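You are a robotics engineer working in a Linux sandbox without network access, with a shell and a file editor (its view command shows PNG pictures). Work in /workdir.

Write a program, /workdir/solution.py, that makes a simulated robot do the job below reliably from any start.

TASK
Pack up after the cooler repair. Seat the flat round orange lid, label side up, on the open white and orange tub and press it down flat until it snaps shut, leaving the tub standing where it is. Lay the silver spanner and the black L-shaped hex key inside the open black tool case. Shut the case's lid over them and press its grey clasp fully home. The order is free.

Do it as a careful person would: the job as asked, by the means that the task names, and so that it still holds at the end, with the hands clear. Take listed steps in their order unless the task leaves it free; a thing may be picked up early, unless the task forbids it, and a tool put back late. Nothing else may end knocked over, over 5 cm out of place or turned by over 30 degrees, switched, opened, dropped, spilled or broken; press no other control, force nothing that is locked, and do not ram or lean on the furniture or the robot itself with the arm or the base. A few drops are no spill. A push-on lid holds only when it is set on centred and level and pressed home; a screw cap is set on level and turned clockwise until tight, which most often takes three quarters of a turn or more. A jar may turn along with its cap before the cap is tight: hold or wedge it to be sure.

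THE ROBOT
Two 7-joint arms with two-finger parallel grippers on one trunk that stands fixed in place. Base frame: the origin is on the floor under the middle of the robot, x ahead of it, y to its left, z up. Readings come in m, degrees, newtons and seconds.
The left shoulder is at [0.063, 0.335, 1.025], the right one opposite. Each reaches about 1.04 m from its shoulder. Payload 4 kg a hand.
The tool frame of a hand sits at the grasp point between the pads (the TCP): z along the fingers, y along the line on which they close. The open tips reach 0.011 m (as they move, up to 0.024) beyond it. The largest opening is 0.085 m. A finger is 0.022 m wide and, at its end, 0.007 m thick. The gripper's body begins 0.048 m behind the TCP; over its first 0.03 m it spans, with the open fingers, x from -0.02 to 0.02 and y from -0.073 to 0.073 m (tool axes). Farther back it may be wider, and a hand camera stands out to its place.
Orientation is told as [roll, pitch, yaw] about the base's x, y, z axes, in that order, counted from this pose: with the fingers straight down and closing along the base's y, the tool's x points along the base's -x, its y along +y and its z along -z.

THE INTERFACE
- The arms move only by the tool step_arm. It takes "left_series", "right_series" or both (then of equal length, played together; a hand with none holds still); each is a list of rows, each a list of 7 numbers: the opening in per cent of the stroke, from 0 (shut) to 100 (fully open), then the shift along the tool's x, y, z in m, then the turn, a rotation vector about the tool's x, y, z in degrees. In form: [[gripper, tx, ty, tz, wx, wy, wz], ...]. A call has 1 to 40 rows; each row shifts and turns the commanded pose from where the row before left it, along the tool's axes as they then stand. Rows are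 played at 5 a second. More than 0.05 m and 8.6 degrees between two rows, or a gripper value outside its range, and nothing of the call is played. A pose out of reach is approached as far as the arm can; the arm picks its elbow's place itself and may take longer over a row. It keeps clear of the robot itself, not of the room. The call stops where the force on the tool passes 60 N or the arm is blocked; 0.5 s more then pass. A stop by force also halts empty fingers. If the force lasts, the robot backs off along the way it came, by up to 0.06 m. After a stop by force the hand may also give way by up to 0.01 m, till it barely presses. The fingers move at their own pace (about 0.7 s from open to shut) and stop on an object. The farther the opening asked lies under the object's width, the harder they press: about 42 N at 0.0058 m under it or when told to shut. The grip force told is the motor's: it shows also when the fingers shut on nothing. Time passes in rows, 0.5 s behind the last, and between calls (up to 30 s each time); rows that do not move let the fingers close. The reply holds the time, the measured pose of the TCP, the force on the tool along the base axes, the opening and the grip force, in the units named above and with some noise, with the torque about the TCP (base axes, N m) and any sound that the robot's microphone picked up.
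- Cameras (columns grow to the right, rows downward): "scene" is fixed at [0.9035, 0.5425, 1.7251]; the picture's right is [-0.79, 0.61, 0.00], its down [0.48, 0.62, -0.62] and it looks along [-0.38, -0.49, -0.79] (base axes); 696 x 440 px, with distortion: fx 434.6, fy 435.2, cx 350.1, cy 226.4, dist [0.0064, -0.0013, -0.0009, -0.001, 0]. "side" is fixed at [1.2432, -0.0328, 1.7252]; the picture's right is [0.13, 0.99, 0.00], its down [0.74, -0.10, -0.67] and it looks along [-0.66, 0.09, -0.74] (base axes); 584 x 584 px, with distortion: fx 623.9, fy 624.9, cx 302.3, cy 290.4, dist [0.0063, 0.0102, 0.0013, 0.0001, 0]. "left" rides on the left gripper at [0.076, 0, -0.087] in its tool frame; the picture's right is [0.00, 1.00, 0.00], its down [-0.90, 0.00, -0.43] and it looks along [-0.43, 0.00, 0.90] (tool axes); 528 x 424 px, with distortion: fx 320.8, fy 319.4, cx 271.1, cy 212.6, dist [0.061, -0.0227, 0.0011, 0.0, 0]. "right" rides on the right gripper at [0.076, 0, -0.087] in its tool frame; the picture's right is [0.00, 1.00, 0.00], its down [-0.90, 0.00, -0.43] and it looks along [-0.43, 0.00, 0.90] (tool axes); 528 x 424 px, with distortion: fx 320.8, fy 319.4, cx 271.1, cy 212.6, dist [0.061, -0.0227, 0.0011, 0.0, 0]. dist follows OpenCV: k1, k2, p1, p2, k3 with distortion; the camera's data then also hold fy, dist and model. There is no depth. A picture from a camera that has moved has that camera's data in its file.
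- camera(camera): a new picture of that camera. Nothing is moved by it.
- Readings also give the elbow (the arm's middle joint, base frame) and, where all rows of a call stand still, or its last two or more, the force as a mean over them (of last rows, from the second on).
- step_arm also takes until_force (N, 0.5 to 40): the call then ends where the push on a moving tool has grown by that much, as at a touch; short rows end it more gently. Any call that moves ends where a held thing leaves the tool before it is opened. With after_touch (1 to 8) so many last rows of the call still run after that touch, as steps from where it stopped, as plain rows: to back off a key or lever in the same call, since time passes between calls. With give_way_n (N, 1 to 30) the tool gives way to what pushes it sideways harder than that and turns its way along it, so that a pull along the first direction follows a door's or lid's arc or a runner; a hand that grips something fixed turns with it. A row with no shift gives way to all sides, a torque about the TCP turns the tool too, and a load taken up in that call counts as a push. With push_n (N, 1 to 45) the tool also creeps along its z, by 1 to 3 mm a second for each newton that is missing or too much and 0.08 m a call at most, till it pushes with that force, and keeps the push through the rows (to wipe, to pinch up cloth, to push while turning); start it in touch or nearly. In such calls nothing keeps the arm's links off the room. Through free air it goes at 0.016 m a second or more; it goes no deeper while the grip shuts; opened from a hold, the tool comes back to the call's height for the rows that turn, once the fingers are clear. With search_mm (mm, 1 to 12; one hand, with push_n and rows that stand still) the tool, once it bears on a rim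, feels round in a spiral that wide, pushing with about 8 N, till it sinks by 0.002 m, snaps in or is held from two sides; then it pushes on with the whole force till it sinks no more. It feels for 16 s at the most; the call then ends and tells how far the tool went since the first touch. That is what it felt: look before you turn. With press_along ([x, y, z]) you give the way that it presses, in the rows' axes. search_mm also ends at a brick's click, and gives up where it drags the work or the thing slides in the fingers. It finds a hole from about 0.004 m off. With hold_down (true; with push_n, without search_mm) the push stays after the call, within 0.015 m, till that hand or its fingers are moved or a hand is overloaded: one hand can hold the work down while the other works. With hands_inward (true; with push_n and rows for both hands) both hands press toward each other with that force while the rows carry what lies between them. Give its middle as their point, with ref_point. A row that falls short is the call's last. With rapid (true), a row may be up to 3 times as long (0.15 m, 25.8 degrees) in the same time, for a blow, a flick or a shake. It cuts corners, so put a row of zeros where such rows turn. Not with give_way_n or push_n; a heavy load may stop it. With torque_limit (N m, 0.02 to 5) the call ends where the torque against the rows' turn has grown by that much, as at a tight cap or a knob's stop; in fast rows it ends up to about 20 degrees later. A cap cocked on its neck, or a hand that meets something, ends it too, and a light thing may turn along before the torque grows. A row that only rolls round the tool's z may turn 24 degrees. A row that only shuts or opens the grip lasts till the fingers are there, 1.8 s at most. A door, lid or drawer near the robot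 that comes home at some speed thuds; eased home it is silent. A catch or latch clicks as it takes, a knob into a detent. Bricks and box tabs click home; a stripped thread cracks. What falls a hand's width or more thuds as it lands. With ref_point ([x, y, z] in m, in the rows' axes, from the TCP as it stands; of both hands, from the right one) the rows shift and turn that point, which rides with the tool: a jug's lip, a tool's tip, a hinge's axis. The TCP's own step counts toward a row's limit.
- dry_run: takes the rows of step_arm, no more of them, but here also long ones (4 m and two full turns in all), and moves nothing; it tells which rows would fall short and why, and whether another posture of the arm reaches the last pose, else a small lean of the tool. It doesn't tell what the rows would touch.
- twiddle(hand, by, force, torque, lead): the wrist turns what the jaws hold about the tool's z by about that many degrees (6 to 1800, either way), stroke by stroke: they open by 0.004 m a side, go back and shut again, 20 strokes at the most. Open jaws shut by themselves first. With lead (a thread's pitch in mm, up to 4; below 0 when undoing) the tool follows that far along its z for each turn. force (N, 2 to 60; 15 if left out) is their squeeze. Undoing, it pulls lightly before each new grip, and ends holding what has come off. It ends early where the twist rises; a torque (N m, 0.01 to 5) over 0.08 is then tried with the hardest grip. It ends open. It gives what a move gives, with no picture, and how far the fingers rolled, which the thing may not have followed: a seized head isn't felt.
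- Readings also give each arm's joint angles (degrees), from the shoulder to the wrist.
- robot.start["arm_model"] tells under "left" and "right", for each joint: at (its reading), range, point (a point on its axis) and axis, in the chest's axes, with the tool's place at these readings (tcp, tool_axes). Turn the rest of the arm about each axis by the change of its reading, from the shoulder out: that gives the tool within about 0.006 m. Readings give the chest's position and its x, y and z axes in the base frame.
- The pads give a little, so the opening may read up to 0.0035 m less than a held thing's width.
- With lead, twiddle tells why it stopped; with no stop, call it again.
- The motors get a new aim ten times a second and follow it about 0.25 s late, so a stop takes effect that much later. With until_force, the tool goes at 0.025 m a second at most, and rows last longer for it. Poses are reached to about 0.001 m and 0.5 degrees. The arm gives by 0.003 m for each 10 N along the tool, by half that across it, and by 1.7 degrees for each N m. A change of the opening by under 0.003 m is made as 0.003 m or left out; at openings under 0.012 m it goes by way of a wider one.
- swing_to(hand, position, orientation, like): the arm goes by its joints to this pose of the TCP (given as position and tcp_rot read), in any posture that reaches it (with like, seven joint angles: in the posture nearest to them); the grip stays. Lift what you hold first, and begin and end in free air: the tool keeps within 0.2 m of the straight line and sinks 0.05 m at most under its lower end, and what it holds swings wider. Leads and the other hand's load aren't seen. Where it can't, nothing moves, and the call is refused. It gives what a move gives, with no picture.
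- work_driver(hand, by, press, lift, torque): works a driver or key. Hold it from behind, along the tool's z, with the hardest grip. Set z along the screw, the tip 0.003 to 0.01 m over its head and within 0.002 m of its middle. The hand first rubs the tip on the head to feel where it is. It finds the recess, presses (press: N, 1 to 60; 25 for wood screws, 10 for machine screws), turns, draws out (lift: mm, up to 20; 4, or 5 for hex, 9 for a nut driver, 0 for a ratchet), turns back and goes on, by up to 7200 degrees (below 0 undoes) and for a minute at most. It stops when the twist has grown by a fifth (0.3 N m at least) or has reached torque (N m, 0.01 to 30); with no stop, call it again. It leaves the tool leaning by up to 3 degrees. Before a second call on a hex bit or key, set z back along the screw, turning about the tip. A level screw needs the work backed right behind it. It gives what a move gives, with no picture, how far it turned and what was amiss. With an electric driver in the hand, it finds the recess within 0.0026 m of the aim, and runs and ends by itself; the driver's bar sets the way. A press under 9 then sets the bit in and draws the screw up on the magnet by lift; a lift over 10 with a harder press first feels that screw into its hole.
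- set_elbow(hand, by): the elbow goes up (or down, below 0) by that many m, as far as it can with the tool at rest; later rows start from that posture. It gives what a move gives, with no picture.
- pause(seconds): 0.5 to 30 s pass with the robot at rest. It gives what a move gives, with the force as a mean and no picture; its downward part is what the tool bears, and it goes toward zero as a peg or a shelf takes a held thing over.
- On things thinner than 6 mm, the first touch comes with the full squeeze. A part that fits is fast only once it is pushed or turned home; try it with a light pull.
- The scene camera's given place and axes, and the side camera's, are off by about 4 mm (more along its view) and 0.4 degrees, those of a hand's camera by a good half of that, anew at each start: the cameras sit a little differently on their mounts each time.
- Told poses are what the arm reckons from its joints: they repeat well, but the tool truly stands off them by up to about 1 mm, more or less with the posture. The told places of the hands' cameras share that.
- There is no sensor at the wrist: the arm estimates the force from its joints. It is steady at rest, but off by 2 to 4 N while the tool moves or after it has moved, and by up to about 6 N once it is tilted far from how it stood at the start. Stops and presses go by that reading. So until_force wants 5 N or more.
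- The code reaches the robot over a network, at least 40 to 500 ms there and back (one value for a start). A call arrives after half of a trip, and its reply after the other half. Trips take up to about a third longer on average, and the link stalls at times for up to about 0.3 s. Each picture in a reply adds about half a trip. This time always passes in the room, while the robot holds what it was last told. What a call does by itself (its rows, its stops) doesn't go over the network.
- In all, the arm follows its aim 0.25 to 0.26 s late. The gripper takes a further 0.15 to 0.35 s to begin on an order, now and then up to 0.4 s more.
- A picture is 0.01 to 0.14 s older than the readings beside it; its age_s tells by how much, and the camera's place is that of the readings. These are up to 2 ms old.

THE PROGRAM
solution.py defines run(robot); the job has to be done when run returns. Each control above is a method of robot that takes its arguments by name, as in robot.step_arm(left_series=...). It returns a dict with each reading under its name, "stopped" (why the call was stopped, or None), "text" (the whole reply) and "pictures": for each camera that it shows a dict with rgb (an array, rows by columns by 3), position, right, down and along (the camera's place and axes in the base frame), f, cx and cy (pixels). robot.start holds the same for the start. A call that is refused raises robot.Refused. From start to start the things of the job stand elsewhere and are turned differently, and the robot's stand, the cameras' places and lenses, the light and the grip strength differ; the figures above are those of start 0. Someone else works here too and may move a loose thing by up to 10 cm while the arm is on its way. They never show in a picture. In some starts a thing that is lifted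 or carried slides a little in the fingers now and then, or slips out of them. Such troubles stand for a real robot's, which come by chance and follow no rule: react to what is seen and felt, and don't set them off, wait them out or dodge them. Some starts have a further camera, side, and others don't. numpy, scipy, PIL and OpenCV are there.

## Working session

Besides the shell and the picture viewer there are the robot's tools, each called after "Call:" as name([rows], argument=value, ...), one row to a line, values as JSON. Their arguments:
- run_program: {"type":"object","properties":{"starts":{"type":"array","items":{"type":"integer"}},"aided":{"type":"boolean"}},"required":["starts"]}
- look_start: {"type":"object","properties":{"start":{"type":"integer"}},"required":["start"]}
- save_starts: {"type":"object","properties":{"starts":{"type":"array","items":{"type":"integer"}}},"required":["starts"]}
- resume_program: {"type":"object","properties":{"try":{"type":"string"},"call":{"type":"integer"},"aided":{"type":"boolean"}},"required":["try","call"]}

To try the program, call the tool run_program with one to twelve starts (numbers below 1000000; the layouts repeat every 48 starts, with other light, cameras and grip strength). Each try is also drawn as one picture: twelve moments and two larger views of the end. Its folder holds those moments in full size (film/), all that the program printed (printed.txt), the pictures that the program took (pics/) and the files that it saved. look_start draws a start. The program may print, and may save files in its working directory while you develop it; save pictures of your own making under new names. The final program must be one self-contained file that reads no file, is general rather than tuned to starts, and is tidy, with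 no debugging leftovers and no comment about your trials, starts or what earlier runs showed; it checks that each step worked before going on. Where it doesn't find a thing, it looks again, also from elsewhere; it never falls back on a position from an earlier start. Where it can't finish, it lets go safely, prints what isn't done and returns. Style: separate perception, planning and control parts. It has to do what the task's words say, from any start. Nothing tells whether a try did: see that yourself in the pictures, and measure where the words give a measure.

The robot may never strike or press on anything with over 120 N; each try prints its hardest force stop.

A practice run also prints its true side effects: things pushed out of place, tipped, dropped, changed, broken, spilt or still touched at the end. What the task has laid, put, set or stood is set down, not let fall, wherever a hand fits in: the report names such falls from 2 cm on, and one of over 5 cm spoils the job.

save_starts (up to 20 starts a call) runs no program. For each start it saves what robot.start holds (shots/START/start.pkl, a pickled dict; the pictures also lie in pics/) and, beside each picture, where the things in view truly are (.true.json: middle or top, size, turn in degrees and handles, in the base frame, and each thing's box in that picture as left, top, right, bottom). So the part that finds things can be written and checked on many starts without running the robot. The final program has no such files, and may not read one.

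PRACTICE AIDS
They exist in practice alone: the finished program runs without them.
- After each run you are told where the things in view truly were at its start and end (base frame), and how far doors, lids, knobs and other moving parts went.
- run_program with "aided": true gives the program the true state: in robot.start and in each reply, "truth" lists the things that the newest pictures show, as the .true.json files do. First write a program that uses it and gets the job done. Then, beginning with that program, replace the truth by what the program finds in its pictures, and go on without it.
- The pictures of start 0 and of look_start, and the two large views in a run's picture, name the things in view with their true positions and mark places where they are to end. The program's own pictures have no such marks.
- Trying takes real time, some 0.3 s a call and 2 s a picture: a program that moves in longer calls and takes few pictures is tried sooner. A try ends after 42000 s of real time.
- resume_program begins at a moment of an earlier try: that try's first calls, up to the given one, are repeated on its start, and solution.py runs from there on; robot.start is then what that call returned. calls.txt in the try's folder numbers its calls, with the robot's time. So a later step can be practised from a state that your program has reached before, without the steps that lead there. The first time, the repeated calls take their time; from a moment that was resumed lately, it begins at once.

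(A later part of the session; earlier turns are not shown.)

```bash
cd /workdir; mkdir -p tmp; cat > summ.py <<'E'
import pickle,json,glob,os,numpy as np
for i in sorted(int(x) for x in os.listdir('shots')):
    s=pickle.load(open(f'shots/{i}/start.pkl','rb'))
    th={}
    for f in glob.glob(f'shots/{i}/pics/*.true.json'):
        for t in json.load(open(f))['things']: th[t['name']]=t
    print(i,list(s['pictures']),s['left_position'],s['right_position'],s['chest position'], s['pictures']['scene']['position'], s['pictures']['scene']['rgb'].shape)
    for n,t in sorted(th.items()):
        print('    ',n,{k:v for k,v in t.items() if k not in('name','box','moves','tilt')})
E
python3 summ.py | head -170
```

```text
0 ['scene', 'right', 'left', 'side'] [0.3259, 0.1877, 1.2264] [0.357, -0.1196, 1.2263] [-0.0, 0.0002, 1.0247] [0.9035 0.5425 1.7251] (440, 696, 3)
     hand cleaner tub {'centre': [0.891, 0.255, 0.925], 'size': [0.11, 0.11, 0.089], 'yaw': 29.0, 'foot_top_z': [0.88, 0.969]}
     hex key {'centre': [0.575, -0.242, 0.882], 'size': [0.095, 0.036, 0.005], 'yaw': -22.0, 'foot_top_z': [0.88, 0.885], 'handles': [[0.561, -0.253, 0.882]]}
     lid {'centre': [0.57, 0.32, 0.885], 'size': [0.118, 0.118, 0.01], 'yaw': -90.0, 'foot_top_z': [0.88, 0.889]}
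     spanner {'centre': [0.73, -0.285, 0.883], 'size': [0.148, 0.025, 0.008], 'yaw': 25.0, 'foot_top_z': [0.878, 0.888], 'handles': [[0.731, -0.285, 0.883]]}
     tool case {'top': [0.646, 0.104, 0.884], 'size': [0.18, 0.24], 'yaw': -73.0}
     tool case clasp {'centre': [0.68, -0.009, 0.889], 'handles': [[0.684, -0.021, 0.891]], 'axis': [0.96, 0.29, 0.0], 'pivot': [0.676, 0.005, 0.892], 'now': 75.0, 'shut_open': [0.0, 75.0]}
     tool case lid {'centre': [0.615, 0.206, 1.01], 'handles': [[0.614, 0.209, 1.115]], 'axis': [-0.96, -0.29, 0.0], 'pivot': [0.617, 0.201, 0.908], 'now': 92.1, 'shut_open': [0.0, 105.0]}
1 ['scene', 'right', 'left', 'side'] [0.3023, 0.5818, 1.2509] [0.3619, -0.1026, 1.2263] [0.0, -0.0, 1.0248] [1.5039 0.3376 2.2405] (440, 696, 3)
     hand cleaner tub {'centre': [0.67, 0.438, 0.925], 'size': [0.11, 0.11, 0.089], 'yaw': -98.0, 'foot_top_z': [0.88, 0.969]}
     hex key {'centre': [0.567, -0.313, 0.882], 'size': [0.095, 0.036, 0.005], 'yaw': 97.0, 'foot_top_z': [0.88, 0.885], 'handles': [[0.583, -0.321, 0.882]]}
     spanner {'centre': [0.742, -0.505, 0.883], 'size': [0.148, 0.025, 0.008], 'yaw': 101.0, 'foot_top_z': [0.878, 0.888], 'handles': [[0.742, -0.504, 0.883]]}
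     tool case {'top': [0.834, 0.069, 0.884], 'size': [0.18, 0.24], 'yaw': -111.0}
     tool case clasp {'centre': [0.792, -0.041, 0.889], 'handles': [[0.788, -0.053, 0.891]], 'axis': [0.94, -0.35, 0.0], 'pivot': [0.797, -0.028, 0.892], 'now': 75.0, 'shut_open': [0.0, 75.0]}
     tool case lid {'centre': [0.872, 0.168, 1.01], 'handles': [[0.873, 0.171, 1.115]], 'axis': [-0.94, 0.35, 0.0], 'pivot': [0.87, 0.163, 0.908], 'now': 92.1, 'shut_open': [0.0, 105.0]}
2 ['scene', 'right', 'left', 'side'] [0.3416, 0.1558, 1.2259] [0.3419, -0.156, 1.2513] [-0.0001, -0.0, 1.0249] [ 0.9985 -0.8023  1.6326] (440, 696, 3)
     hand cleaner tub {'centre': [0.616, 0.463, 0.925], 'size': [0.11, 0.11, 0.089], 'yaw': 3.0, 'foot_top_z': [0.88, 0.969]}
     hex key {'centre': [0.77, -0.318, 0.882], 'size': [0.095, 0.036, 0.005], 'yaw': 138.0, 'foot_top_z': [0.88, 0.885], 'handles': [[0.787, -0.313, 0.882]]}
     lid {'centre': [0.57, 0.27, 0.885], 'size': [0.118, 0.118, 0.01], 'yaw': -90.0, 'foot_top_z': [0.88, 0.889]}
     spanner {'centre': [0.845, -0.46, 0.883], 'size': [0.148, 0.025, 0.008], 'yaw': -165.0, 'foot_top_z': [0.878, 0.888], 'handles': [[0.844, -0.46, 0.883]]}
     tool case {'centre': [0.579, -0.11, 0.893], 'size': [0.207, 0.296, 0.026], 'yaw': -10.0, 'foot_top_z': [0.88, 0.906]}
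     tool case clasp {'centre': [0.695, -0.113, 0.889], 'handles': [[0.707, -0.115, 0.891]], 'axis': [0.18, 0.98, 0.0], 'pivot': [0.681, -0.11, 0.892], 'now': 75.0, 'shut_open': [0.0, 75.0]}
     tool case lid {'centre': [0.474, -0.073, 1.01], 'handles': [[0.471, -0.073, 1.115]], 'axis': [-0.18, -0.98, 0.0], 'pivot': [0.48, -0.074, 0.908], 'now': 92.1, 'shut_open': [0.0, 105.0]}
3 ['scene', 'right', 'left', 'side'] [0.3186, 0.2003, 1.2262] [0.3672, -0.0842, 1.2261] [-0.0001, 0.0001, 1.0248] [ 0.8828 -0.3868  1.7483] (440, 696, 3)
     hand cleaner tub {'centre': [0.75, 0.282, 0.925], 'size': [0.11, 0.11, 0.089], 'yaw': 104.0, 'foot_top_z': [0.88, 0.969]}
     hex key {'centre': [0.626, -0.305, 0.882], 'size': [0.095, 0.036, 0.005], 'yaw': 28.0, 'foot_top_z': [0.88, 0.885], 'handles': [[0.625, -0.323, 0.882]]}
     lid {'centre': [0.57, 0.32, 0.885], 'size': [0.118, 0.118, 0.01], 'yaw': -90.0, 'foot_top_z': [0.88, 0.889]}
     spanner {'centre': [0.771, -0.16, 0.883], 'size': [0.148, 0.025, 0.008], 'yaw': 15.0, 'foot_top_z': [0.878, 0.888], 'handles': [[0.772, -0.161, 0.883]]}
     tool case {'centre': [0.61, 0.042, 0.893], 'size': [0.207, 0.296, 0.026], 'yaw': 80.0, 'foot_top_z': [0.88, 0.906]}
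     tool case clasp {'centre': [0.612, 0.158, 0.889], 'handles': [[0.615, 0.17, 0.891]], 'axis': [-0.98, 0.17, 0.0], 'pivot': [0.61, 0.144, 0.892], 'now': 75.0, 'shut_open': [0.0, 75.0]}
     tool case lid {'centre': [0.574, -0.063, 1.01], 'handles': [[0.573, -0.066, 1.115]], 'axis': [0.98, -0.17, 0.0], 'pivot': [0.574, -0.058, 0.908], 'now': 92.1, 'shut_open': [0.0, 105.0]}
4 ['scene', 'right', 'left', 'side'] [0.3328, 0.175, 1.2257] [0.3521, -0.1307, 1.2257] [0.0001, -0.0001, 1.0247] [ 1.1058 -0.4558  1.7554] (440, 696, 3)
     hand cleaner tub {'centre': [0.808, 0.218, 0.925], 'size': [0.11, 0.11, 0.089], 'yaw': 70.0, 'foot_top_z': [0.88, 0.969]}
     hex key {'centre': [0.72, -0.43, 0.882], 'size': [0.095, 0.036, 0.005], 'yaw': 49.0, 'foot_top_z': [0.88, 0.885], 'handles': [[0.725, -0.447, 0.882]]}
     lid {'centre': [0.52, 0.32, 0.885], 'size': [0.118, 0.118, 0.01], 'yaw': -90.0, 'foot_top_z': [0.88, 0.889]}
     spanner {'centre': [0.726, -0.235, 0.883], 'size': [0.148, 0.025, 0.008], 'yaw': 163.0, 'foot_top_z': [0.878, 0.888], 'handles': [[0.726, -0.234, 0.883]]}
     tool case {'centre': [0.539, 0.028, 0.893], 'size': [0.207, 0.296, 0.026], 'yaw': -23.0, 'foot_top_z': [0.88, 0.906]}
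     tool case clasp {'centre': [0.651, 0.0, 0.889], 'handles': [[0.663, -0.005, 0.891]], 'axis': [0.39, 0.92, 0.0], 'pivot': [0.638, 0.006, 0.892], 'now': 75.0, 'shut_open': [0.0, 75.0]}
     tool case lid {'centre': [0.424, 0.096, 1.006], 'handles': [[0.4, 0.107, 1.108]], 'axis': [-0.39, -0.92, 0.0], 'pivot': [0.45, 0.085, 0.908], 'now': 105.0, 'shut_open': [0.0, 105.0]}
5 ['scene', 'right', 'left', 'side'] [0.315, 0.5702, 1.2263] [0.3329, -0.1748, 1.2261] [-0.0002, -0.0, 1.0247] [ 1.0142 -0.4807  1.8266] (440, 696, 3)
     hand cleaner tub {'centre': [0.696, 0.323, 0.925], 'size': [0.11, 0.11, 0.089], 'yaw': 56.0, 'foot_top_z': [0.88, 0.969]}
     hex key {'centre': [0.607, -0.273, 0.882], 'size': [0.095, 0.036, 0.005], 'yaw': -120.0, 'foot_top_z': [0.88, 0.885], 'handles': [[0.598, -0.257, 0.882]]}
     spanner {'centre': [0.658, -0.431, 0.883], 'size': [0.148, 0.025, 0.008], 'yaw': -75.0, 'foot_top_z': [0.878, 0.888], 'handles': [[0.658, -0.432, 0.883]]}
     tool case {'top': [0.624, -0.092, 0.884], 'size': [0.18, 0.24], 'yaw': 95.0}
     tool case clasp {'centre': [0.613, 0.025, 0.889], 'handles': [[0.612, 0.037, 0.891]], 'axis': [-1.0, -0.1, 0.0], 'pivot': [0.614, 0.011, 0.892], 'now': 75.0, 'shut_open': [0.0, 75.0]}
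     tool case lid {'centre': [0.634, -0.198, 1.01], 'handles': [[0.634, -0.201, 1.115]], 'axis': [1.0, 0.1, 0.0], 'pivot': [0.634, -0.193, 0.908], 'now': 92.1, 'shut_open': [0.0, 105.0]}
6 ['scene', 'right', 'left', 'side'] [0.3234, 0.1925, 1.2262] [0.3475, -0.1461, 1.2261] [0.0002, -0.0001, 1.0246] [ 1.0399 -0.3871  1.824 ] (440, 696, 3)
     hand cleaner tub {'centre': [0.581, 0.433, 0.925], 'size': [0.11, 0.11, 0.089], 'yaw': 84.0, 'foot_top_z': [0.88, 0.969]}
     hex key {'centre': [0.554, -0.395, 0.882], 'size': [0.095, 0.036, 0.005], 'yaw': -161.0, 'foot_top_z': [0.88, 0.885], 'handles': [[0.558, -0.378, 0.882]]}
     lid {'centre': [0.52, 0.22, 0.885], 'size': [0.118, 0.118, 0.01], 'yaw': -90.0, 'foot_top_z': [0.88, 0.889]}
     spanner {'centre': [0.708, -0.427, 0.883], 'size': [0.148, 0.025, 0.008], 'yaw': 175.0, 'foot_top_z': [0.878, 0.888], 'handles': [[0.707, -0.427, 0.883]]}
     tool case {'top': [0.75, -0.001, 0.884], 'size': [0.18, 0.24], 'yaw': 91.0}
     tool case clasp {'centre': [0.748, 0.117, 0.889], 'handles': [[0.748, 0.129, 0.891]], 'axis': [-1.0, -0.01, 0.0], 'pivot': [0.749, 0.102, 0.892], 'now': 75.0, 'shut_open': [0.0, 75.0]}
     tool case lid {'centre': [0.751, -0.108, 1.01], 'handles': [[0.752, -0.111, 1.115]], 'axis': [1.0, 0.01, 0.0], 'pivot': [0.751, -0.102, 0.908], 'now': 92.1, 'shut_open': [0.0, 105.0]}
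7 ['scene', 'right', 'left', 'side'] [0.3499, 0.1379, 1.2262] [0.3638, -0.0959, 1.2263] [-0.0001, -0.0001, 1.0249] [ 0.8422 -0.6378  1.6469] (440, 696, 3)
     hand cleaner tub {'centre': [0.665, 0.276, 0.925], 'size': [0.11, 0.11, 0.089], 'yaw': -98.0, 'foot_top_z': [0.88, 0.969]}
     hex key {'centre': [0.59, -0.281, 0.882], 'size': [0.095, 0.036, 0.005], 'yaw': 71.0, 'foot_top_z': [0.88, 0.885], 'handles': [[0.601, -0.295, 0.882]]}
     lid {'centre': [0.52, 0.27, 0.885], 'size': [0.118, 0.118, 0.01], 'yaw': -90.0, 'foot_top_z': [0.88, 0.889]}
     spanner {'centre': [0.789, -0.264, 0.883], 'size': [0.148, 0.025, 0.008], 'yaw': 117.0, 'foot_top_z': [0.878, 0.888], 'handles': [[0.789, -0.263, 0.883]]}
     tool case {'top': [0.671, 0.002, 0.884], 'size': [0.18, 0.24], 'yaw': 155.0}
     tool case clasp {'centre': [0.564, 0.051, 0.889], 'handles': [[0.553, 0.056, 0.891]], 'axis': [-0.42, -0.91, 0.0], 'pivot': [0.577, 0.045, 0.892], 'now': 75.0, 'shut_open': [0.0, 75.0]}
     tool case lid {'centre': [0.768, -0.043, 1.01], 'handles': [[0.77, -0.044, 1.115]], 'axis': [0.42, 0.91, 0.0], 'pivot': [0.763, -0.041, 0.908], 'now': 92.1, 'shut_open': [0.0, 105.0]}
8 ['scene', 'right', 'left', 'side'] [0.3341, 0.1732, 1.2262] [0.3686, -0.0753, 1.2545] [-0.0, -0.0001, 1.0246] [0.3195 0.7798 1.6802] (440, 696, 3)
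     hand cleaner tub {'centre': [0.563, 0.48, 0.925], 'size': [0.11, 0.11, 0.089], 'yaw': 58.0, 'foot_top_z': [0.88, 0.969]}
     hex key {'centre': [0.579, -0.336, 0.882], 'size': [0.095, 0.036, 0.005], 'yaw': -60.0, 'foot_top_z': [0.88, 0.885], 'handles': [[0.561, -0.335, 0.882]]}
     lid {'centre': [0.52, 0.27, 0.885], 'size': [0.118, 0.118, 0.01], 'yaw': -90.0, 'foot_top_z': [0.88, 0.889]}
     spanner {'centre': [0.462, -0.335, 0.883], 'size': [0.148, 0.025, 0.008], 'yaw': -64.0, 'foot_top_z': [0.878, 0.888], 'handles': [[0.462, -0.336, 0.883]]}
     tool case {'top': [0.735, 0.1, 0.884], 'size': [0.18, 0.24], 'yaw': 1.0}
     tool case clasp {'centre': [0.853, 0.101, 0.889], 'handles': [[0.865, 0.101, 0.891]], 'axis': [-0.01, 1.0, 0.0], 'pivot': [0.839, 0.101, 0.892], 'now': 75.0, 'shut_open': [0.0, 75.0]}
     tool case lid {'centre': [0.629, 0.099, 1.01], 'handles': [[0.625, 0.099, 1.115]], 'axis': [0.01, -1.0, 0.0], 'pivot': [0.634, 0.099, 0.908], 'now': 92.1, 'shut_open': [0.0, 105.0]}
9 ['scene', 'right', 'left', 'side'] [0.3073, 0.5782, 1.226] [0.3411, -0.1575, 1.2262] [-0.0001, -0.0001, 1.0247] [ 0.6809 -0.6114  1.7698] (440, 696, 3)
     hand cleaner tub {'centre': [0.639, 0.303, 0.925], 'size': [0.11, 0.11, 0.089], 'yaw': 69.0, 'foot_top_z': [0.88, 0.969]}
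     hex key {'centre': [0.441, -0.28, 0.882], 'size': [0.095, 0.036, 0.005], 'yaw': 17.0, 'foot_top_z': [0.88, 0.885], 'handles': [[0.436, -0.297, 0.882]]}
     spanner {'centre': [0.53, -0.403, 0.883], 'size': [0.148, 0.025, 0.008], 'yaw': -30.0, 'foot_top_z': [0.878, 0.888], 'handles': [[0.53, -0.404, 0.883]]}
     tool case {'centre': [0.523, 0.038, 0.893], 'size': [0.207, 0.296, 0.026], 'yaw': -148.0, 'foot_top_z': [0.88, 0.906]}
     tool case clasp {'centre': [0.435, -0.037, 0.889], 'handles': [[0.424, -0.043, 0.891]], 'axis': [0.53, -0.85, 0.0], 'pivot': [0.447, -0.029, 0.892], 'now': 75.0, 'shut_open': [0.0, 75.0]}
     tool case lid {'centre': [0.626, 0.081, 1.01], 'handles': [[0.628, 0.082, 1.115]], 'axis': [-0.53, 0.85, 0.0], 'pivot': [0.621, 0.078, 0.908], 'now': 92.1, 'shut_open': [0.0, 105.0]}
10 ['scene', 'right', 'left', 'side'] [0.3517, 0.1342, 1.2263] [0.3554, -0.1235, 1.2264] [0.0001, -0.0, 1.0249] [0.4188 0.5442 1.8049] (440, 696, 3)
     hand cleaner tub {'centre': [0.623, 0.368, 0.925], 'size': [0.11, 0.11, 0.089], 'yaw': -5.0, 'foot_top_z': [0.88, 0.969]}
     hex key {'centre': [0.609, -0.349, 0.882], 'size': [0.095, 0.036, 0.005], 'yaw': -110.0, 'foot_top_z': [0.88, 0.885], 'handles': [[0.598, -0.335, 0.882]]}
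     lid {'centre': [0.52, 0.22, 0.885], 'size': [0.118, 0.118, 0.01], 'yaw': -90.0, 'foot_top_z': [0.88, 0.889]}
     spanner {'centre': [0.609, -0.485, 0.883], 'size': [0.148, 0.025, 0.008], 'yaw': 45.0, 'foot_top_z': [0.878, 0.888], 'handles': [[0.61, -0.485, 0.883]]}
     tool case {'top': [0.729, 0.025, 0.884], 'size': [0.18, 0.24], 'yaw': -4.0}
     tool case clasp {'centre': [0.846, 0.018, 0.889], 'handles': [[0.859, 0.017, 0.891]], 'axis': [0.06, 1.0, 0.0], 'pivot': [0.832, 0.019, 0.892], 'now': 75.0, 'shut_open': [0.0, 75.0]}
     tool case lid {'centre': [0.623, 0.031, 1.01], 'handles': [[0.62, 0.032, 1.115]], 'axis': [-0.06, -1.0, 0.0], 'pivot': [0.628, 0.031, 0.908], 'now': 92.1, 'shut_open': [0.0, 105.0]}
11 ['scene', 'right', 'left', 'side'] [0.3143, 0.2075, 1.2263] [0.3673, -0.0799, 1.2264] [-0.0, 0.0002, 1.0247] [0.7763 0.9216 1.9386] (440, 696, 3)
     hand cleaner tub {'centre': [0.61, 0.407, 0.925], 'size': [0.11, 0.11, 0.089], 'yaw': -170.0, 'foot_top_z': [0.88, 0.969]}
     hex key {'centre': [0.474, -0.466, 0.882], 'size': [0.095, 0.036, 0.005], 'yaw': -157.0, 'foot_top_z': [0.88, 0.885], 'handles': [[0.477, -0.448, 0.882]]}
     lid {'centre': [0.47, 0.32, 0.885], 'size': [0.118, 0.118, 0.01], 'yaw': -90.0, 'foot_top_z': [0.88, 0.889]}
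     spanner {'centre': [0.597, -0.409, 0.883], 'size': [0.148, 0.025, 0.008], 'yaw': 69.0, 'foot_top_z': [0.878, 0.888], 'handles': [[0.598, -0.409, 0.883]]}
     tool case {'centre': [0.535, 0.035, 0.893], 'size': [0.207, 0.296, 0.026], 'yaw': 70.0, 'foot_top_z': [0.88, 0.906]}
     tool case clasp {'centre': [0.558, 0.148, 0.889], 'handles': [[0.562, 0.16, 0.891]], 'axis': [-0.94, 0.35, 0.0], 'pivot': [0.553, 0.135, 0.892], 'now': 75.0, 'shut_open': [0.0, 75.0]}
     tool case lid {'centre': [0.48, -0.062, 1.01], 'handles': [[0.479, -0.065, 1.115]], 'axis': [0.94, -0.35, 0.0], 'pivot': [0.482, -0.057, 0.908], 'now': 92.1, 'shut_open': [0.0, 105.0]}
12 ['scene', 'right', 'left', 'side'] [0.3323, 0.1764, 1.2254] [0.3387, -0.1641, 1.2264] [-0.0001, 0.0001, 1.0248] [ 1.104  -0.3379  1.8133] (440, 696, 3)
     hand cleaner tub {'centre': [0.805, 0.082, 0.925], 'size': [0.11, 0.11, 0.089], 'yaw': 122.0, 'foot_top_z': [0.88, 0.969]}
     hex key {'centre': [0.544, -0.173, 0.882], 'size': [0.095, 0.036, 0.005], 'yaw': -94.0, 'foot_top_z': [0.88, 0.885], 'handles': [[0.53, -0.162, 0.882]]}
     lid {'centre': [0.52, 0.22, 0.885], 'size': [0.118, 0.118, 0.01], 'yaw': -90.0, 'foot_top_z': [0.88, 0.889]}
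     spanner {'centre': [0.629, -0.462, 0.883], 'size': [0.148, 0.025, 0.008], 'yaw': -63.0, 'foot_top_z': [0.878, 0.888], 'handles': [[0.629, -0.463, 0.883]]}
     tool case {'centre': [0.566, 0.012, 0.893], 'size': [0.207, 0.296, 0.026], 'yaw': 89.0, 'foot_top_z': [0.88, 0.906]}
     tool case clasp {'centre': [0.549, 0.127, 0.889], 'handles': [[0.55, 0.139, 0.891]], 'axis': [-1.0, 0.01, 0.0], 'pivot': [0.549, 0.112, 0.892], 'now': 75.0, 'shut_open': [0.0, 75.0]}
     tool case lid {'centre': [0.547, -0.097, 1.01], 'handles': [[0.547, -0.101, 1.115]], 'axis': [1.0, -0.01, 0.0], 'pivot': [0.547, -0.092, 0.908], 'now': 92.1, 'shut_open': [0.0, 105.0]}
13 ['scene', 'right', 'left', 'side'] [0.3048, 0.2194, 1.2547] [0.3657, -0.0885, 1.2261] [-0.0, -0.0001, 1.025] [0.7393 0.8186 1.6478] (440, 696, 3)
     hand cleaner tub {'centre': [0.623, 0.481, 0.925], 'size': [0.11, 0.11, 0.089], 'yaw': 85.0, 'foot_top_z': [0.88, 0.969]}
     hex key {'centre': [0.559, -0.221, 0.882], 'size': [0.095, 0.036, 0.005], 'yaw': 16.0, 'foot_top_z': [0.88, 0.885], 'handles': [[0.554, -0.238, 0.882]]}
     lid {'centre': [0.52, 0.27, 0.885], 'size': [0.118, 0.118, 0.01], 'yaw': -90.0, 'foot_top_z': [0.88, 0.889]}
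     spanner {'centre': [0.611, -0.356, 0.883], 'size': [0.148, 0.025, 0.008], 'yaw': -115.0, 'foot_top_z': [0.878, 0.888], 'handles': [[0.61, -0.356, 0.883]]}
     tool case {'top': [0.692, 0.004, 0.884], 'size': [0.18, 0.24], 'yaw': 121.0}
     tool case clasp {'centre': [0.631, 0.105, 0.889], 'handles': [[0.625, 0.115, 0.891]], 'axis': [-0.86, -0.52, 0.0], 'pivot': [0.639, 0.092, 0.892], 'now': 75.0, 'shut_open': [0.0, 75.0]}
     tool case lid {'centre': [0.747, -0.087, 1.01], 'handles': [[0.749, -0.09, 1.115]], 'axis': [0.86, 0.52, 0.0], 'pivot': [0.744, -0.083, 0.908], 'now': 92.1, 'shut_open': [0.0, 105.0]}
14 ['scene', 'right', 'left', 'side'] [0.3566, 0.1211, 1.2264] [0.3242, -0.1909, 1.2263] [-0.0001, -0.0, 1.0249] [0.9038 0.3951 1.7194] (440, 696, 3)
     hand cleaner tub {'centre': [0.713, 0.205, 0.925], 'size': [0.11, 0.11, 0.089], 'yaw': -18.0, 'foot_top_z': [0.88, 0.969]}
     hex key {'centre': [0.441, -0.318, 0.882], 'size': [0.095, 0.036, 0.005], 'yaw': 36.0, 'foot_top_z': [0.88, 0.885], 'handles': [[0.442, -0.336, 0.882]]}
     lid {'centre': [0.47, 0.22, 0.885], 'size': [0.118, 0.118, 0.01], 'yaw': -90.0, 'foot_top_z': [0.88, 0.889]}
     spanner {'centre': [0.655, -0.478, 0.883], 'size': [0.148, 0.025, 0.008], 'yaw': 143.0, 'foot_top_z': [0.878, 0.888], 'handles': [[0.655, -0.477, 0.883]]}
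     tool case {'top': [0.618, -0.071, 0.884], 'size': [0.18, 0.24], 'yaw': -66.0}
     tool case clasp {'centre': [0.665, -0.179, 0.889], 'handles': [[0.67, -0.19, 0.891]], 'axis': [0.92, 0.4, 0.0], 'pivot': [0.66, -0.166, 0.892], 'now': 75.0, 'shut_open': [0.0, 75.0]}
     tool case lid {'centre': [0.575, 0.026, 1.01], 'handles': [[0.574, 0.029, 1.115]], 'axis': [-0.92, -0.4, 0.0], 'pivot': [0.577, 0.021, 0.908], 'now': 92.1, 'shut_open': [0.0, 105.0]}
15 ['scene', 'right', 'left', 'side'] [0.2878, 0.5957, 1.2262] [0.3574, -0.1176, 1.2261] [0.0, 0.0001, 1.0247] [0.9207 0.6367 1.9368] (440, 696, 3)
     hand cleaner tub {'centre': [0.614, 0.464, 0.925], 'size': [0.11, 0.11, 0.089], 'yaw': 150.0, 'foot_top_z': [0.88, 0.969]}
     hex key {'centre': [0.516, -0.485, 0.882], 'size': [0.095, 0.036, 0.005], 'yaw': -38.0, 'foot_top_z': [0.88, 0.885], 'handles': [[0.499, -0.491, 0.882]]}
     spanner {'centre': [0.748, -0.229, 0.883], 'size': [0.148, 0.025, 0.008], 'yaw': 10.0, 'foot_top_z': [0.878, 0.888], 'handles': [[0.749, -0.23, 0.883]]}
     tool case {'top': [0.793, 0.106, 0.884], 'size': [0.18, 0.24], 'yaw': -36.0}
     tool case clasp {'centre': [0.888, 0.037, 0.889], 'handles': [[0.898, 0.03, 0.891]], 'axis': [0.59, 0.81, 0.0], 'pivot': [0.877, 0.045, 0.892], 'now': 75.0, 'shut_open': [0.0, 75.0]}
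     tool case lid {'centre': [0.707, 0.168, 1.01], 'handles': [[0.704, 0.17, 1.115]], 'axis': [-0.59, -0.81, 0.0], 'pivot': [0.711, 0.165, 0.908], 'now': 92.1, 'shut_open': [0.0, 105.0]}
16 ['scene', 'right', 'left', 'side'] [0.3068, 0.578, 1.2265] [0.3403, -0.1604, 1.2264] [0.0, -0.0001, 1.0249] [ 0.8457 -0.6642  1.8319] (440, 696, 3)
     hand cleaner tub {'centre': [0.624, 0.395, 0.925], 'size': [0.11, 0.11, 0.089], 'yaw': -70.0, 'foot_top_z': [0.88, 0.969]}
     hex key {'centre': [0.694, -0.242, 0.882], 'size': [0.095, 0.036, 0.005], 'yaw': 10.0, 'foot_top_z': [0.88, 0.885], 'handles': [[0.687, -0.259, 0.882]]}
     spanner {'centre': [0.657, -0.427, 0.883], 'size': [0.148, 0.025, 0.008], 'yaw': 65.0, 'foot_top_z': [0.878, 0.888], 'handles': [[0.658, -0.427, 0.883]]}
     tool case {'top': [0.783, 0.048, 0.884], 'size': [0.18, 0.24], 'yaw': -91.0}
     tool case clasp {'centre': [0.78, -0.07, 0.889], 'handles': [[0.78, -0.082, 0.891]], 'axis': [1.0, -0.02, 0.0], 'pivot': [0.781, -0.056, 0.892], 'now': 75.0, 'shut_open': [0.0, 75.0]}
     tool case lid {'centre': [0.785, 0.154, 1.01], 'handles': [[0.786, 0.157, 1.115]], 'axis': [-1.0, 0.02, 0.0], 'pivot': [0.785, 0.149, 0.908], 'now': 92.1, 'shut_open': [0.0, 105.0]}
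17 ['scene', 'right', 'left', 'side'] [0.3332, 0.1751, 1.2261] [0.3618, -0.1022, 1.2258] [0.0, -0.0002, 1.0248] [ 1.2576 -0.54    2.0365] (440, 696, 3)
     hand cleaner tub {'centre': [0.5, 0.482, 0.925], 'size': [0.11, 0.11, 0.089], 'yaw': 17.0, 'foot_top_z': [0.88, 0.969]}
     hex key {'centre': [0.467, -0.416, 0.882], 'size': [0.095, 0.036, 0.005], 'yaw': 73.0, 'foot_top_z': [0.88, 0.885], 'handles': [[0.479, -0.43, 0.882]]}
     lid {'centre': [0.52, 0.32, 0.885], 'size': [0.118, 0.118, 0.01], 'yaw': -90.0, 'foot_top_z': [0.88, 0.889]}
     spanner {'centre': [0.717, -0.372, 0.883], 'size': [0.148, 0.025, 0.008], 'yaw': -147.0, 'foot_top_z': [0.878, 0.888], 'handles': [[0.716, -0.372, 0.883]]}
     tool case {'centre': [0.546, 0.06, 0.893], 'size': [0.207, 0.296, 0.026], 'yaw': 14.0, 'foot_top_z': [0.88, 0.906]}
     tool case clasp {'centre': [0.653, 0.105, 0.889], 'handles': [[0.665, 0.107, 0.891]], 'axis': [-0.23, 0.97, 0.0], 'pivot': [0.64, 0.101, 0.892], 'now': 75.0, 'shut_open': [0.0, 75.0]}
     tool case lid {'centre': [0.436, 0.052, 1.01], 'handles': [[0.433, 0.051, 1.115]], 'axis': [0.23, -0.97, 0.0], 'pivot': [0.441, 0.053, 0.908], 'now': 92.1, 'shut_open': [0.0, 105.0]}
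18 ['scene', 'right', 'left', 'side'] [0.3623, 0.0998, 1.2265] [0.2988, -0.2289, 1.2604] [-0.0, -0.0001, 1.0247] [ 0.7754 -0.977   1.6527] (440, 696, 3)
     hand cleaner tub {'centre': [0.617, 0.458, 0.925], 'size': [0.11, 0.11, 0.089], 'yaw': 171.0, 'foot_top_z': [0.88, 0.969]}
     hex key {'centre': [0.54, -0.596, 0.882], 'size': [0.095, 0.036, 0.005], 'yaw': 123.0, 'foot_top_z': [0.88, 0.885], 'handles': [[0.558, -0.596, 0.882]]}
     lid {'centre': [0.52, 0.22, 0.885], 'size': [0.118, 0.118, 0.01], 'yaw': -90.0, 'foot_top_z': [0.88, 0.889]}
     spanner {'centre': [0.746, -0.582, 0.883], 'size': [0.148, 0.025, 0.008], 'yaw': -144.0, 'foot_top_z': [0.878, 0.888], 'handles': [[0.745, -0.582, 0.883]]}
     tool case {'top': [0.665, -0.162, 0.884], 'size': [0.18, 0.24], 'yaw': -169.0}
     tool case clasp {'centre': [0.55, -0.185, 0.889], 'handles': [[0.537, -0.188, 0.891]], 'axis': [0.2, -0.98, 0.0], 'pivot': [0.563, -0.182, 0.892], 'now': 75.0, 'shut_open': [0.0, 75.0]}
     tool case lid {'centre': [0.769, -0.141, 1.01], 'handles': [[0.772, -0.141, 1.115]], 'axis': [-0.2, 0.98, 0.0], 'pivot': [0.764, -0.142, 0.908], 'now': 92.1, 'shut_open': [0.0, 105.0]}
19 ['scene', 'right', 'left', 'side'] [0.2841, 0.5989, 1.2604] [0.3526, -0.1312, 1.2267] [-0.0001, -0.0001, 1.0247] [0.7295 0.9381 1.6278] (440, 696, 3)
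     hand cleaner tub {'centre': [0.723, 0.349, 0.925], 'size': [0.11, 0.11, 0.089], 'yaw': -86.0, 'foot_top_z': [0.88, 0.969]}
     hex key {'centre': [0.783, -0.32, 0.882], 'size': [0.095, 0.036, 0.005], 'yaw': 86.0, 'foot_top_z': [0.88, 0.885], 'handles': [[0.797, -0.331, 0.882]]}
     spanner {'centre': [0.664, -0.383, 0.883], 'size': [0.148, 0.025, 0.008], 'yaw': 29.0, 'foot_top_z': [0.878, 0.888], 'handles': [[0.665, -0.383, 0.883]]}
     tool case {'centre': [0.564, 0.063, 0.893], 'size': [0.207, 0.296, 0.026], 'yaw': 141.0, 'foot_top_z': [0.88, 0.906]}
     tool case clasp {'centre': [0.463, 0.121, 0.889], 'handles': [[0.454, 0.128, 0.891]], 'axis': [-0.63, -0.78, 0.0], 'pivot': [0.474, 0.112, 0.892], 'now': 75.0, 'shut_open': [0.0, 75.0]}
     tool case lid {'centre': [0.638, -0.02, 1.01], 'handles': [[0.64, -0.022, 1.115]], 'axis': [0.63, 0.78, 0.0], 'pivot': [0.634, -0.016, 0.908], 'now': 92.1, 'shut_open': [0.0, 105.0]}
20 ['scene', 'right', 'left', 'side'] [0.3591, 0.11, 1.226] [0.3271, -0.1841, 1.2583] [0.0, 0.0, 1.0248] [ 1.0085 -0.8062  2.1333] (440, 696, 3)
     hand cleaner tub {'centre': [0.553, 0.412, 0.925], 'size': [0.11, 0.11, 0.089], 'yaw': -2.0, 'foot_top_z': [0.88, 0.969]}
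     hex key {'centre': [0.568, -0.586, 0.882], 'size': [0.095, 0.036, 0.005], 'yaw': 150.0, 'foot_top_z': [0.88, 0.885], 'handles': [[0.584, -0.578, 0.882]]}
     lid {'centre': [0.52, 0.22, 0.885], 'size': [0.118, 0.118, 0.01], 'yaw': -90.0, 'foot_top_z': [0.88, 0.889]}
     spanner {'centre': [0.65, -0.335, 0.883], 'size': [0.148, 0.025, 0.008], 'yaw': -107.0, 'foot_top_z': [0.878, 0.888], 'handles': [[0.649, -0.336, 0.883]]}
     tool case {'centre': [0.559, -0.058, 0.893], 'size': [0.207, 0.296, 0.026], 'yaw': -20.0, 'foot_top_z': [0.88, 0.906]}
     tool case clasp {'centre': [0.673, -0.08, 0.889], 'handles': [[0.684, -0.084, 0.891]], 'axis': [0.34, 0.94, 0.0], 'pivot': [0.659, -0.075, 0.892], 'now': 75.0, 'shut_open': [0.0, 75.0]}
     tool case lid {'centre': [0.44, 0.003, 1.006], 'handles': [[0.415, 0.012, 1.108]], 'axis': [-0.34, -0.94, 0.0], 'pivot': [0.467, -0.006, 0.908], 'now': 105.0, 'shut_open': [0.0, 105.0]}
21 ['scene', 'right', 'left', 'side'] [0.36, 0.1101, 1.2262] [0.3179, -0.2011, 1.226] [0.0, -0.0, 1.0251] [ 0.9874 -0.5118  1.8405] (440, 696, 3)
     hand cleaner tub {'centre': [0.654, 0.454, 0.925], 'size': [0.11, 0.11, 0.089], 'yaw': 34.0, 'foot_top_z': [0.88, 0.969]}
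     hex key {'centre': [0.548, -0.546, 0.882], 'size': [0.095, 0.036, 0.005], 'yaw': -158.0, 'foot_top_z': [0.88, 0.885], 'handles': [[0.551, -0.528, 0.882]]}
     lid {'centre': [0.57, 0.22, 0.885], 'size': [0.118, 0.118, 0.01], 'yaw': -90.0, 'foot_top_z': [0.88, 0.889]}
     spanner {'centre': [0.777, -0.394, 0.883], 'size': [0.148, 0.025, 0.008], 'yaw': -97.0, 'foot_top_z': [0.878, 0.888], 'handles': [[0.776, -0.395, 0.883]]}
     tool case {'top': [0.612, -0.136, 0.884], 'size': [0.18, 0.24], 'yaw': -178.0}
     tool case clasp {'centre': [0.494, -0.141, 0.889], 'handles': [[0.482, -0.141, 0.891]], 'axis': [0.04, -1.0, 0.0], 'pivot': [0.509, -0.14, 0.892], 'now': 75.0, 'shut_open': [0.0, 75.0]}
     tool case lid {'centre': [0.718, -0.132, 1.01], 'handles': [[0.721, -0.132, 1.115]], 'axis': [-0.04, 1.0, 0.0], 'pivot': [0.713, -0.132, 0.908], 'now': 92.1, 'shut_open': [0.0, 105.0]}
```

```bash
cd /workdir; cat > mont.py <<'E'
import cv2,numpy as np,sys
def mont(files,out,cols=3,scale=1.0):
    ims=[cv2.imread(f) for f in files]
    h=max(i.shape[0] for i in ims); w=max(i.shape[1] for i in ims)
    rows=(len(ims)+cols-1)//cols
    M=np.zeros((rows*h,cols*w,3),np.uint8)
    for k,(i,f) in enumerate(zip(ims,files)):
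        cv2.putText(i,f[-32:],(3,14),0,0.5,(0,255,0),1)
        M[k//cols*h:k//cols*h+i.shape[0],k%cols*w:k%cols*w+i.shape[1]]=i
    if scale!=1: M=cv2.resize(M,None,fx=scale,fy=scale,interpolation=cv2.INTER_AREA if scale<1 else cv2.INTER_CUBIC)
    cv2.imwrite(out,M)
if __name__=='__main__':
    mont(sys.argv[4:],sys.argv[1],int(sys.argv[2]),float(sys.argv[3]))
E
python3 mont.py tmp/m1.png 3 0.9 $(for i in 1 2 3 4 5 6 7 8 9 10 11 12; do echo shots/$i/pics/000_scene.png; done)
python3 - <<'E'
import pickle,json,glob,os,numpy as np
for i in sorted(int(x) for x in os.listdir('shots')):
    s=pickle.load(open(f'shots/{i}/start.pkl','rb'))
    th={};seen={}
    for f in glob.glob(f'shots/{i}/pics/*.true.json'):
        for t in json.load(open(f))['things']:
            th[t['name']]=t; seen.setdefault(t['name'],[]).append(f.split('_')[-1][:2])
    l=th['tool case lid'];c=th['tool case clasp']
    d=np.array(c['pivot'])-l['pivot']
    g=lambda n: th[n]['centre'][:2] if n in th else None
    print(i,len(s['pictures']),'case',np.round((np.array(c['pivot'])+l['pivot'])[:2]/2,2),round(np.degrees(np.arctan2(d[1],d[0]))),l['now'],'tub',g('hand cleaner tub'),'lid',g('lid'),'sp',g('spanner'),'hex',g('hex key'),set(th)-{'hand cleaner tub','lid','spanner','hex key','tool case','tool case lid','tool case clasp'} or '')
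E
```

```text
0 4 case [0.65 0.1 ] -73 92.1 tub [0.891, 0.255] lid [0.57, 0.32] sp [0.73, -0.285] hex [0.575, -0.242] 
1 4 case [0.83 0.07] -111 92.1 tub [0.67, 0.438] lid None sp [0.742, -0.505] hex [0.567, -0.313] 
2 4 case [ 0.58 -0.09] -10 92.1 tub [0.616, 0.463] lid [0.57, 0.27] sp [0.845, -0.46] hex [0.77, -0.318] 
3 4 case [0.59 0.04] 80 92.1 tub [0.75, 0.282] lid [0.57, 0.32] sp [0.771, -0.16] hex [0.626, -0.305] 
4 4 case [0.54 0.05] -23 105.0 tub [0.808, 0.218] lid [0.52, 0.32] sp [0.726, -0.235] hex [0.72, -0.43] 
5 4 case [ 0.62 -0.09] 96 92.1 tub [0.696, 0.323] lid None sp [0.658, -0.431] hex [0.607, -0.273] 
6 4 case [0.75 0.  ] 91 92.1 tub [0.581, 0.433] lid [0.52, 0.22] sp [0.708, -0.427] hex [0.554, -0.395] 
7 4 case [0.67 0.  ] 155 92.1 tub [0.665, 0.276] lid [0.52, 0.27] sp [0.789, -0.264] hex [0.59, -0.281] 
8 4 case [0.74 0.1 ] 1 92.1 tub [0.563, 0.48] lid [0.52, 0.27] sp [0.462, -0.335] hex [0.579, -0.336] 
9 4 case [0.53 0.02] -148 92.1 tub [0.639, 0.303] lid None sp [0.53, -0.403] hex [0.441, -0.28] 
10 4 case [0.73 0.02] -3 92.1 tub [0.623, 0.368] lid [0.52, 0.22] sp [0.609, -0.485] hex [0.609, -0.349] 
11 4 case [0.52 0.04] 70 92.1 tub [0.61, 0.407] lid [0.47, 0.32] sp [0.597, -0.409] hex [0.474, -0.466] 
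12 4 case [0.55 0.01] 89 92.1 tub [0.805, 0.082] lid [0.52, 0.22] sp [0.629, -0.462] hex [0.544, -0.173] 
13 4 case [0.69 0.  ] 121 92.1 tub [0.623, 0.481] lid [0.52, 0.27] sp [0.611, -0.356] hex [0.559, -0.221] 
14 4 case [ 0.62 -0.07] -66 92.1 tub [0.713, 0.205] lid [0.47, 0.22] sp [0.655, -0.478] hex [0.441, -0.318] 
15 4 case [0.79 0.11] -36 92.1 tub [0.614, 0.464] lid None sp [0.748, -0.229] hex [0.516, -0.485] 
16 4 case [0.78 0.05] -91 92.1 tub [0.624, 0.395] lid None sp [0.657, -0.427] hex [0.694, -0.242] 
17 4 case [0.54 0.08] 14 92.1 tub [0.5, 0.482] lid [0.52, 0.32] sp [0.717, -0.372] hex [0.467, -0.416] 
18 4 case [ 0.66 -0.16] -169 92.1 tub [0.617, 0.458] lid [0.52, 0.22] sp [0.746, -0.582] hex [0.54, -0.596] 
19 4 case [0.55 0.05] 141 92.1 tub [0.723, 0.349] lid None sp [0.664, -0.383] hex [0.783, -0.32] 
20 4 case [ 0.56 -0.04] -20 105.0 tub [0.553, 0.412] lid [0.52, 0.22] sp [0.65, -0.335] hex [0.568, -0.586] 
21 4 case [ 0.61 -0.14] -178 92.1 tub [0.654, 0.454] lid [0.57, 0.22] sp [0.777, -0.394] hex [0.548, -0.546] 
22 4 case [ 0.66 -0.08] 70 92.1 tub [0.654, 0.367] lid None sp [0.645, -0.507] hex [0.661, -0.281] 
23 4 case [0.67 0.06] -123 92.1 tub [0.54, 0.471] lid [0.47, 0.32] sp [0.567, -0.427] hex [0.704, -0.299] 
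24 4 case [ 0.63 -0.04] 152 92.1 tub [0.672, 0.416] lid None sp [0.801, -0.303] hex [0.569, -0.33] 
25 4 case [0.77 0.08] 73 92.1 tub [0.603, 0.463] lid None sp [0.656, -0.245] hex [0.658, -0.399] 
26 4 case [ 0.65 -0.11] -89 92.1 tub [0.879, 0.077] lid None sp [0.709, -0.494] hex [0.586, -0.574] 
27 4 case [0.52 0.04] -87 92.1 tub [0.752, 0.16] lid None sp [0.672, -0.455] hex [0.529, -0.427] 
28 4 case [ 0.54 -0.1 ] 7 92.1 tub [0.796, 0.093] lid None sp [0.793, -0.439] hex [0.514, -0.475] 
29 4 case [0.52 0.07] -51 92.1 tub [0.513, 0.427] lid [0.37, 0.32] sp [0.589, -0.489] hex [0.424, -0.154] 
30 4 case [ 0.64 -0.02] -4 92.1 tub [0.69, 0.326] lid None sp [0.579, -0.331] hex [0.74, -0.345] 
31 4 case [ 0.56 -0.04] -87 105.0 tub [0.661, 0.399] lid [0.52, 0.27] sp [0.751, -0.298] hex [0.652, -0.54] 
32 4 case [0.77 0.1 ] -3 91.5 tub [0.724, 0.35] lid [0.52, 0.32] sp [0.485, -0.149] hex [0.685, -0.182] 
33 4 case [ 0.65 -0.05] -87 92.1 tub [0.723, 0.261] lid None sp [0.772, -0.469] hex [0.638, -0.425] 
34 4 case [ 0.58 -0.1 ] 14 92.1 tub [0.785, 0.169] lid None sp [0.76, -0.167] hex [0.672, -0.526] 
35 4 case [0.71 0.04] -112 92.1 tub [0.654, 0.451] lid None sp [0.801, -0.441] hex [0.552, -0.348] 
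```

View /workdir/tmp/m1.png

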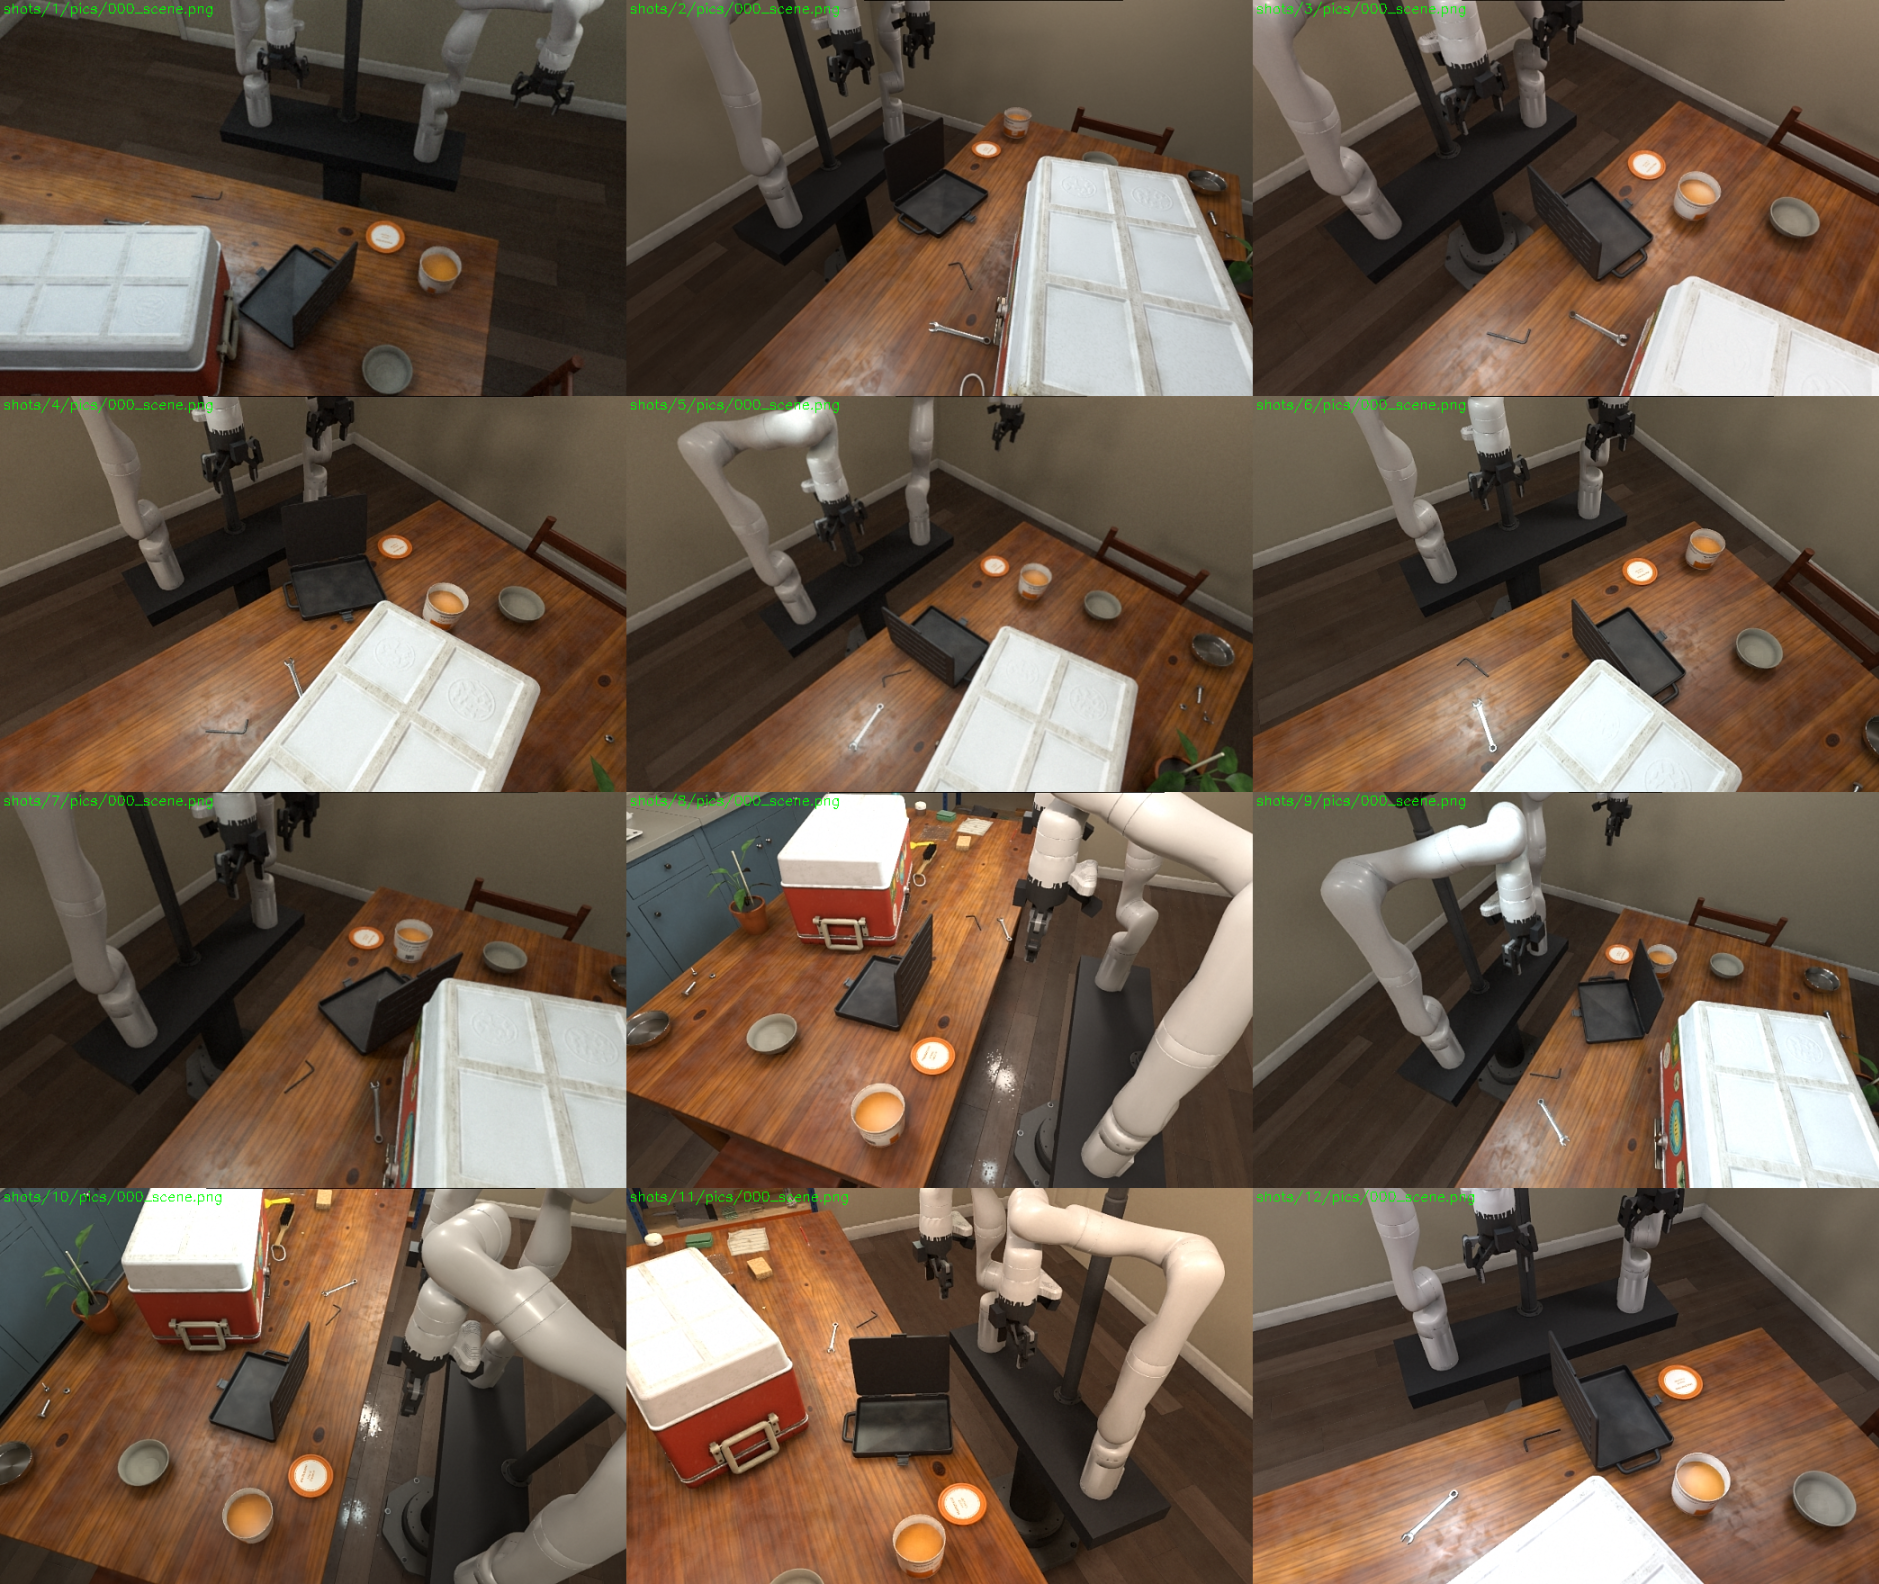

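```bash
cd /workdir; for c in scene left right side; do python3 -c "
import json;print([t['name'] for t in json.load(open('shots/1/pics/000_$c.true.json'))['things']])"; done
python3 mont.py tmp/m2.png 4 0.9 $(for i in 1 2 3 4 5 6 7 8; do echo shots/$i/pics/000_left.png shots/$i/pics/000_right.png; done)
python3 mont.py tmp/m3.png 4 0.8 $(for i in 1 2 3 4 5 6 7 8 9 10 11 12; do echo shots/$i/pics/000_side.png; done)
```

```text
['hand cleaner tub', 'spanner', 'tool case', 'hex key', 'tool case lid', 'tool case clasp']
['hand cleaner tub', 'spanner', 'tool case', 'hex key', 'tool case lid', 'tool case clasp']
['hand cleaner tub', 'spanner', 'tool case', 'hex key', 'tool case lid', 'tool case clasp']
['hand cleaner tub', 'spanner', 'tool case', 'hex key', 'tool case lid', 'tool case clasp']
```

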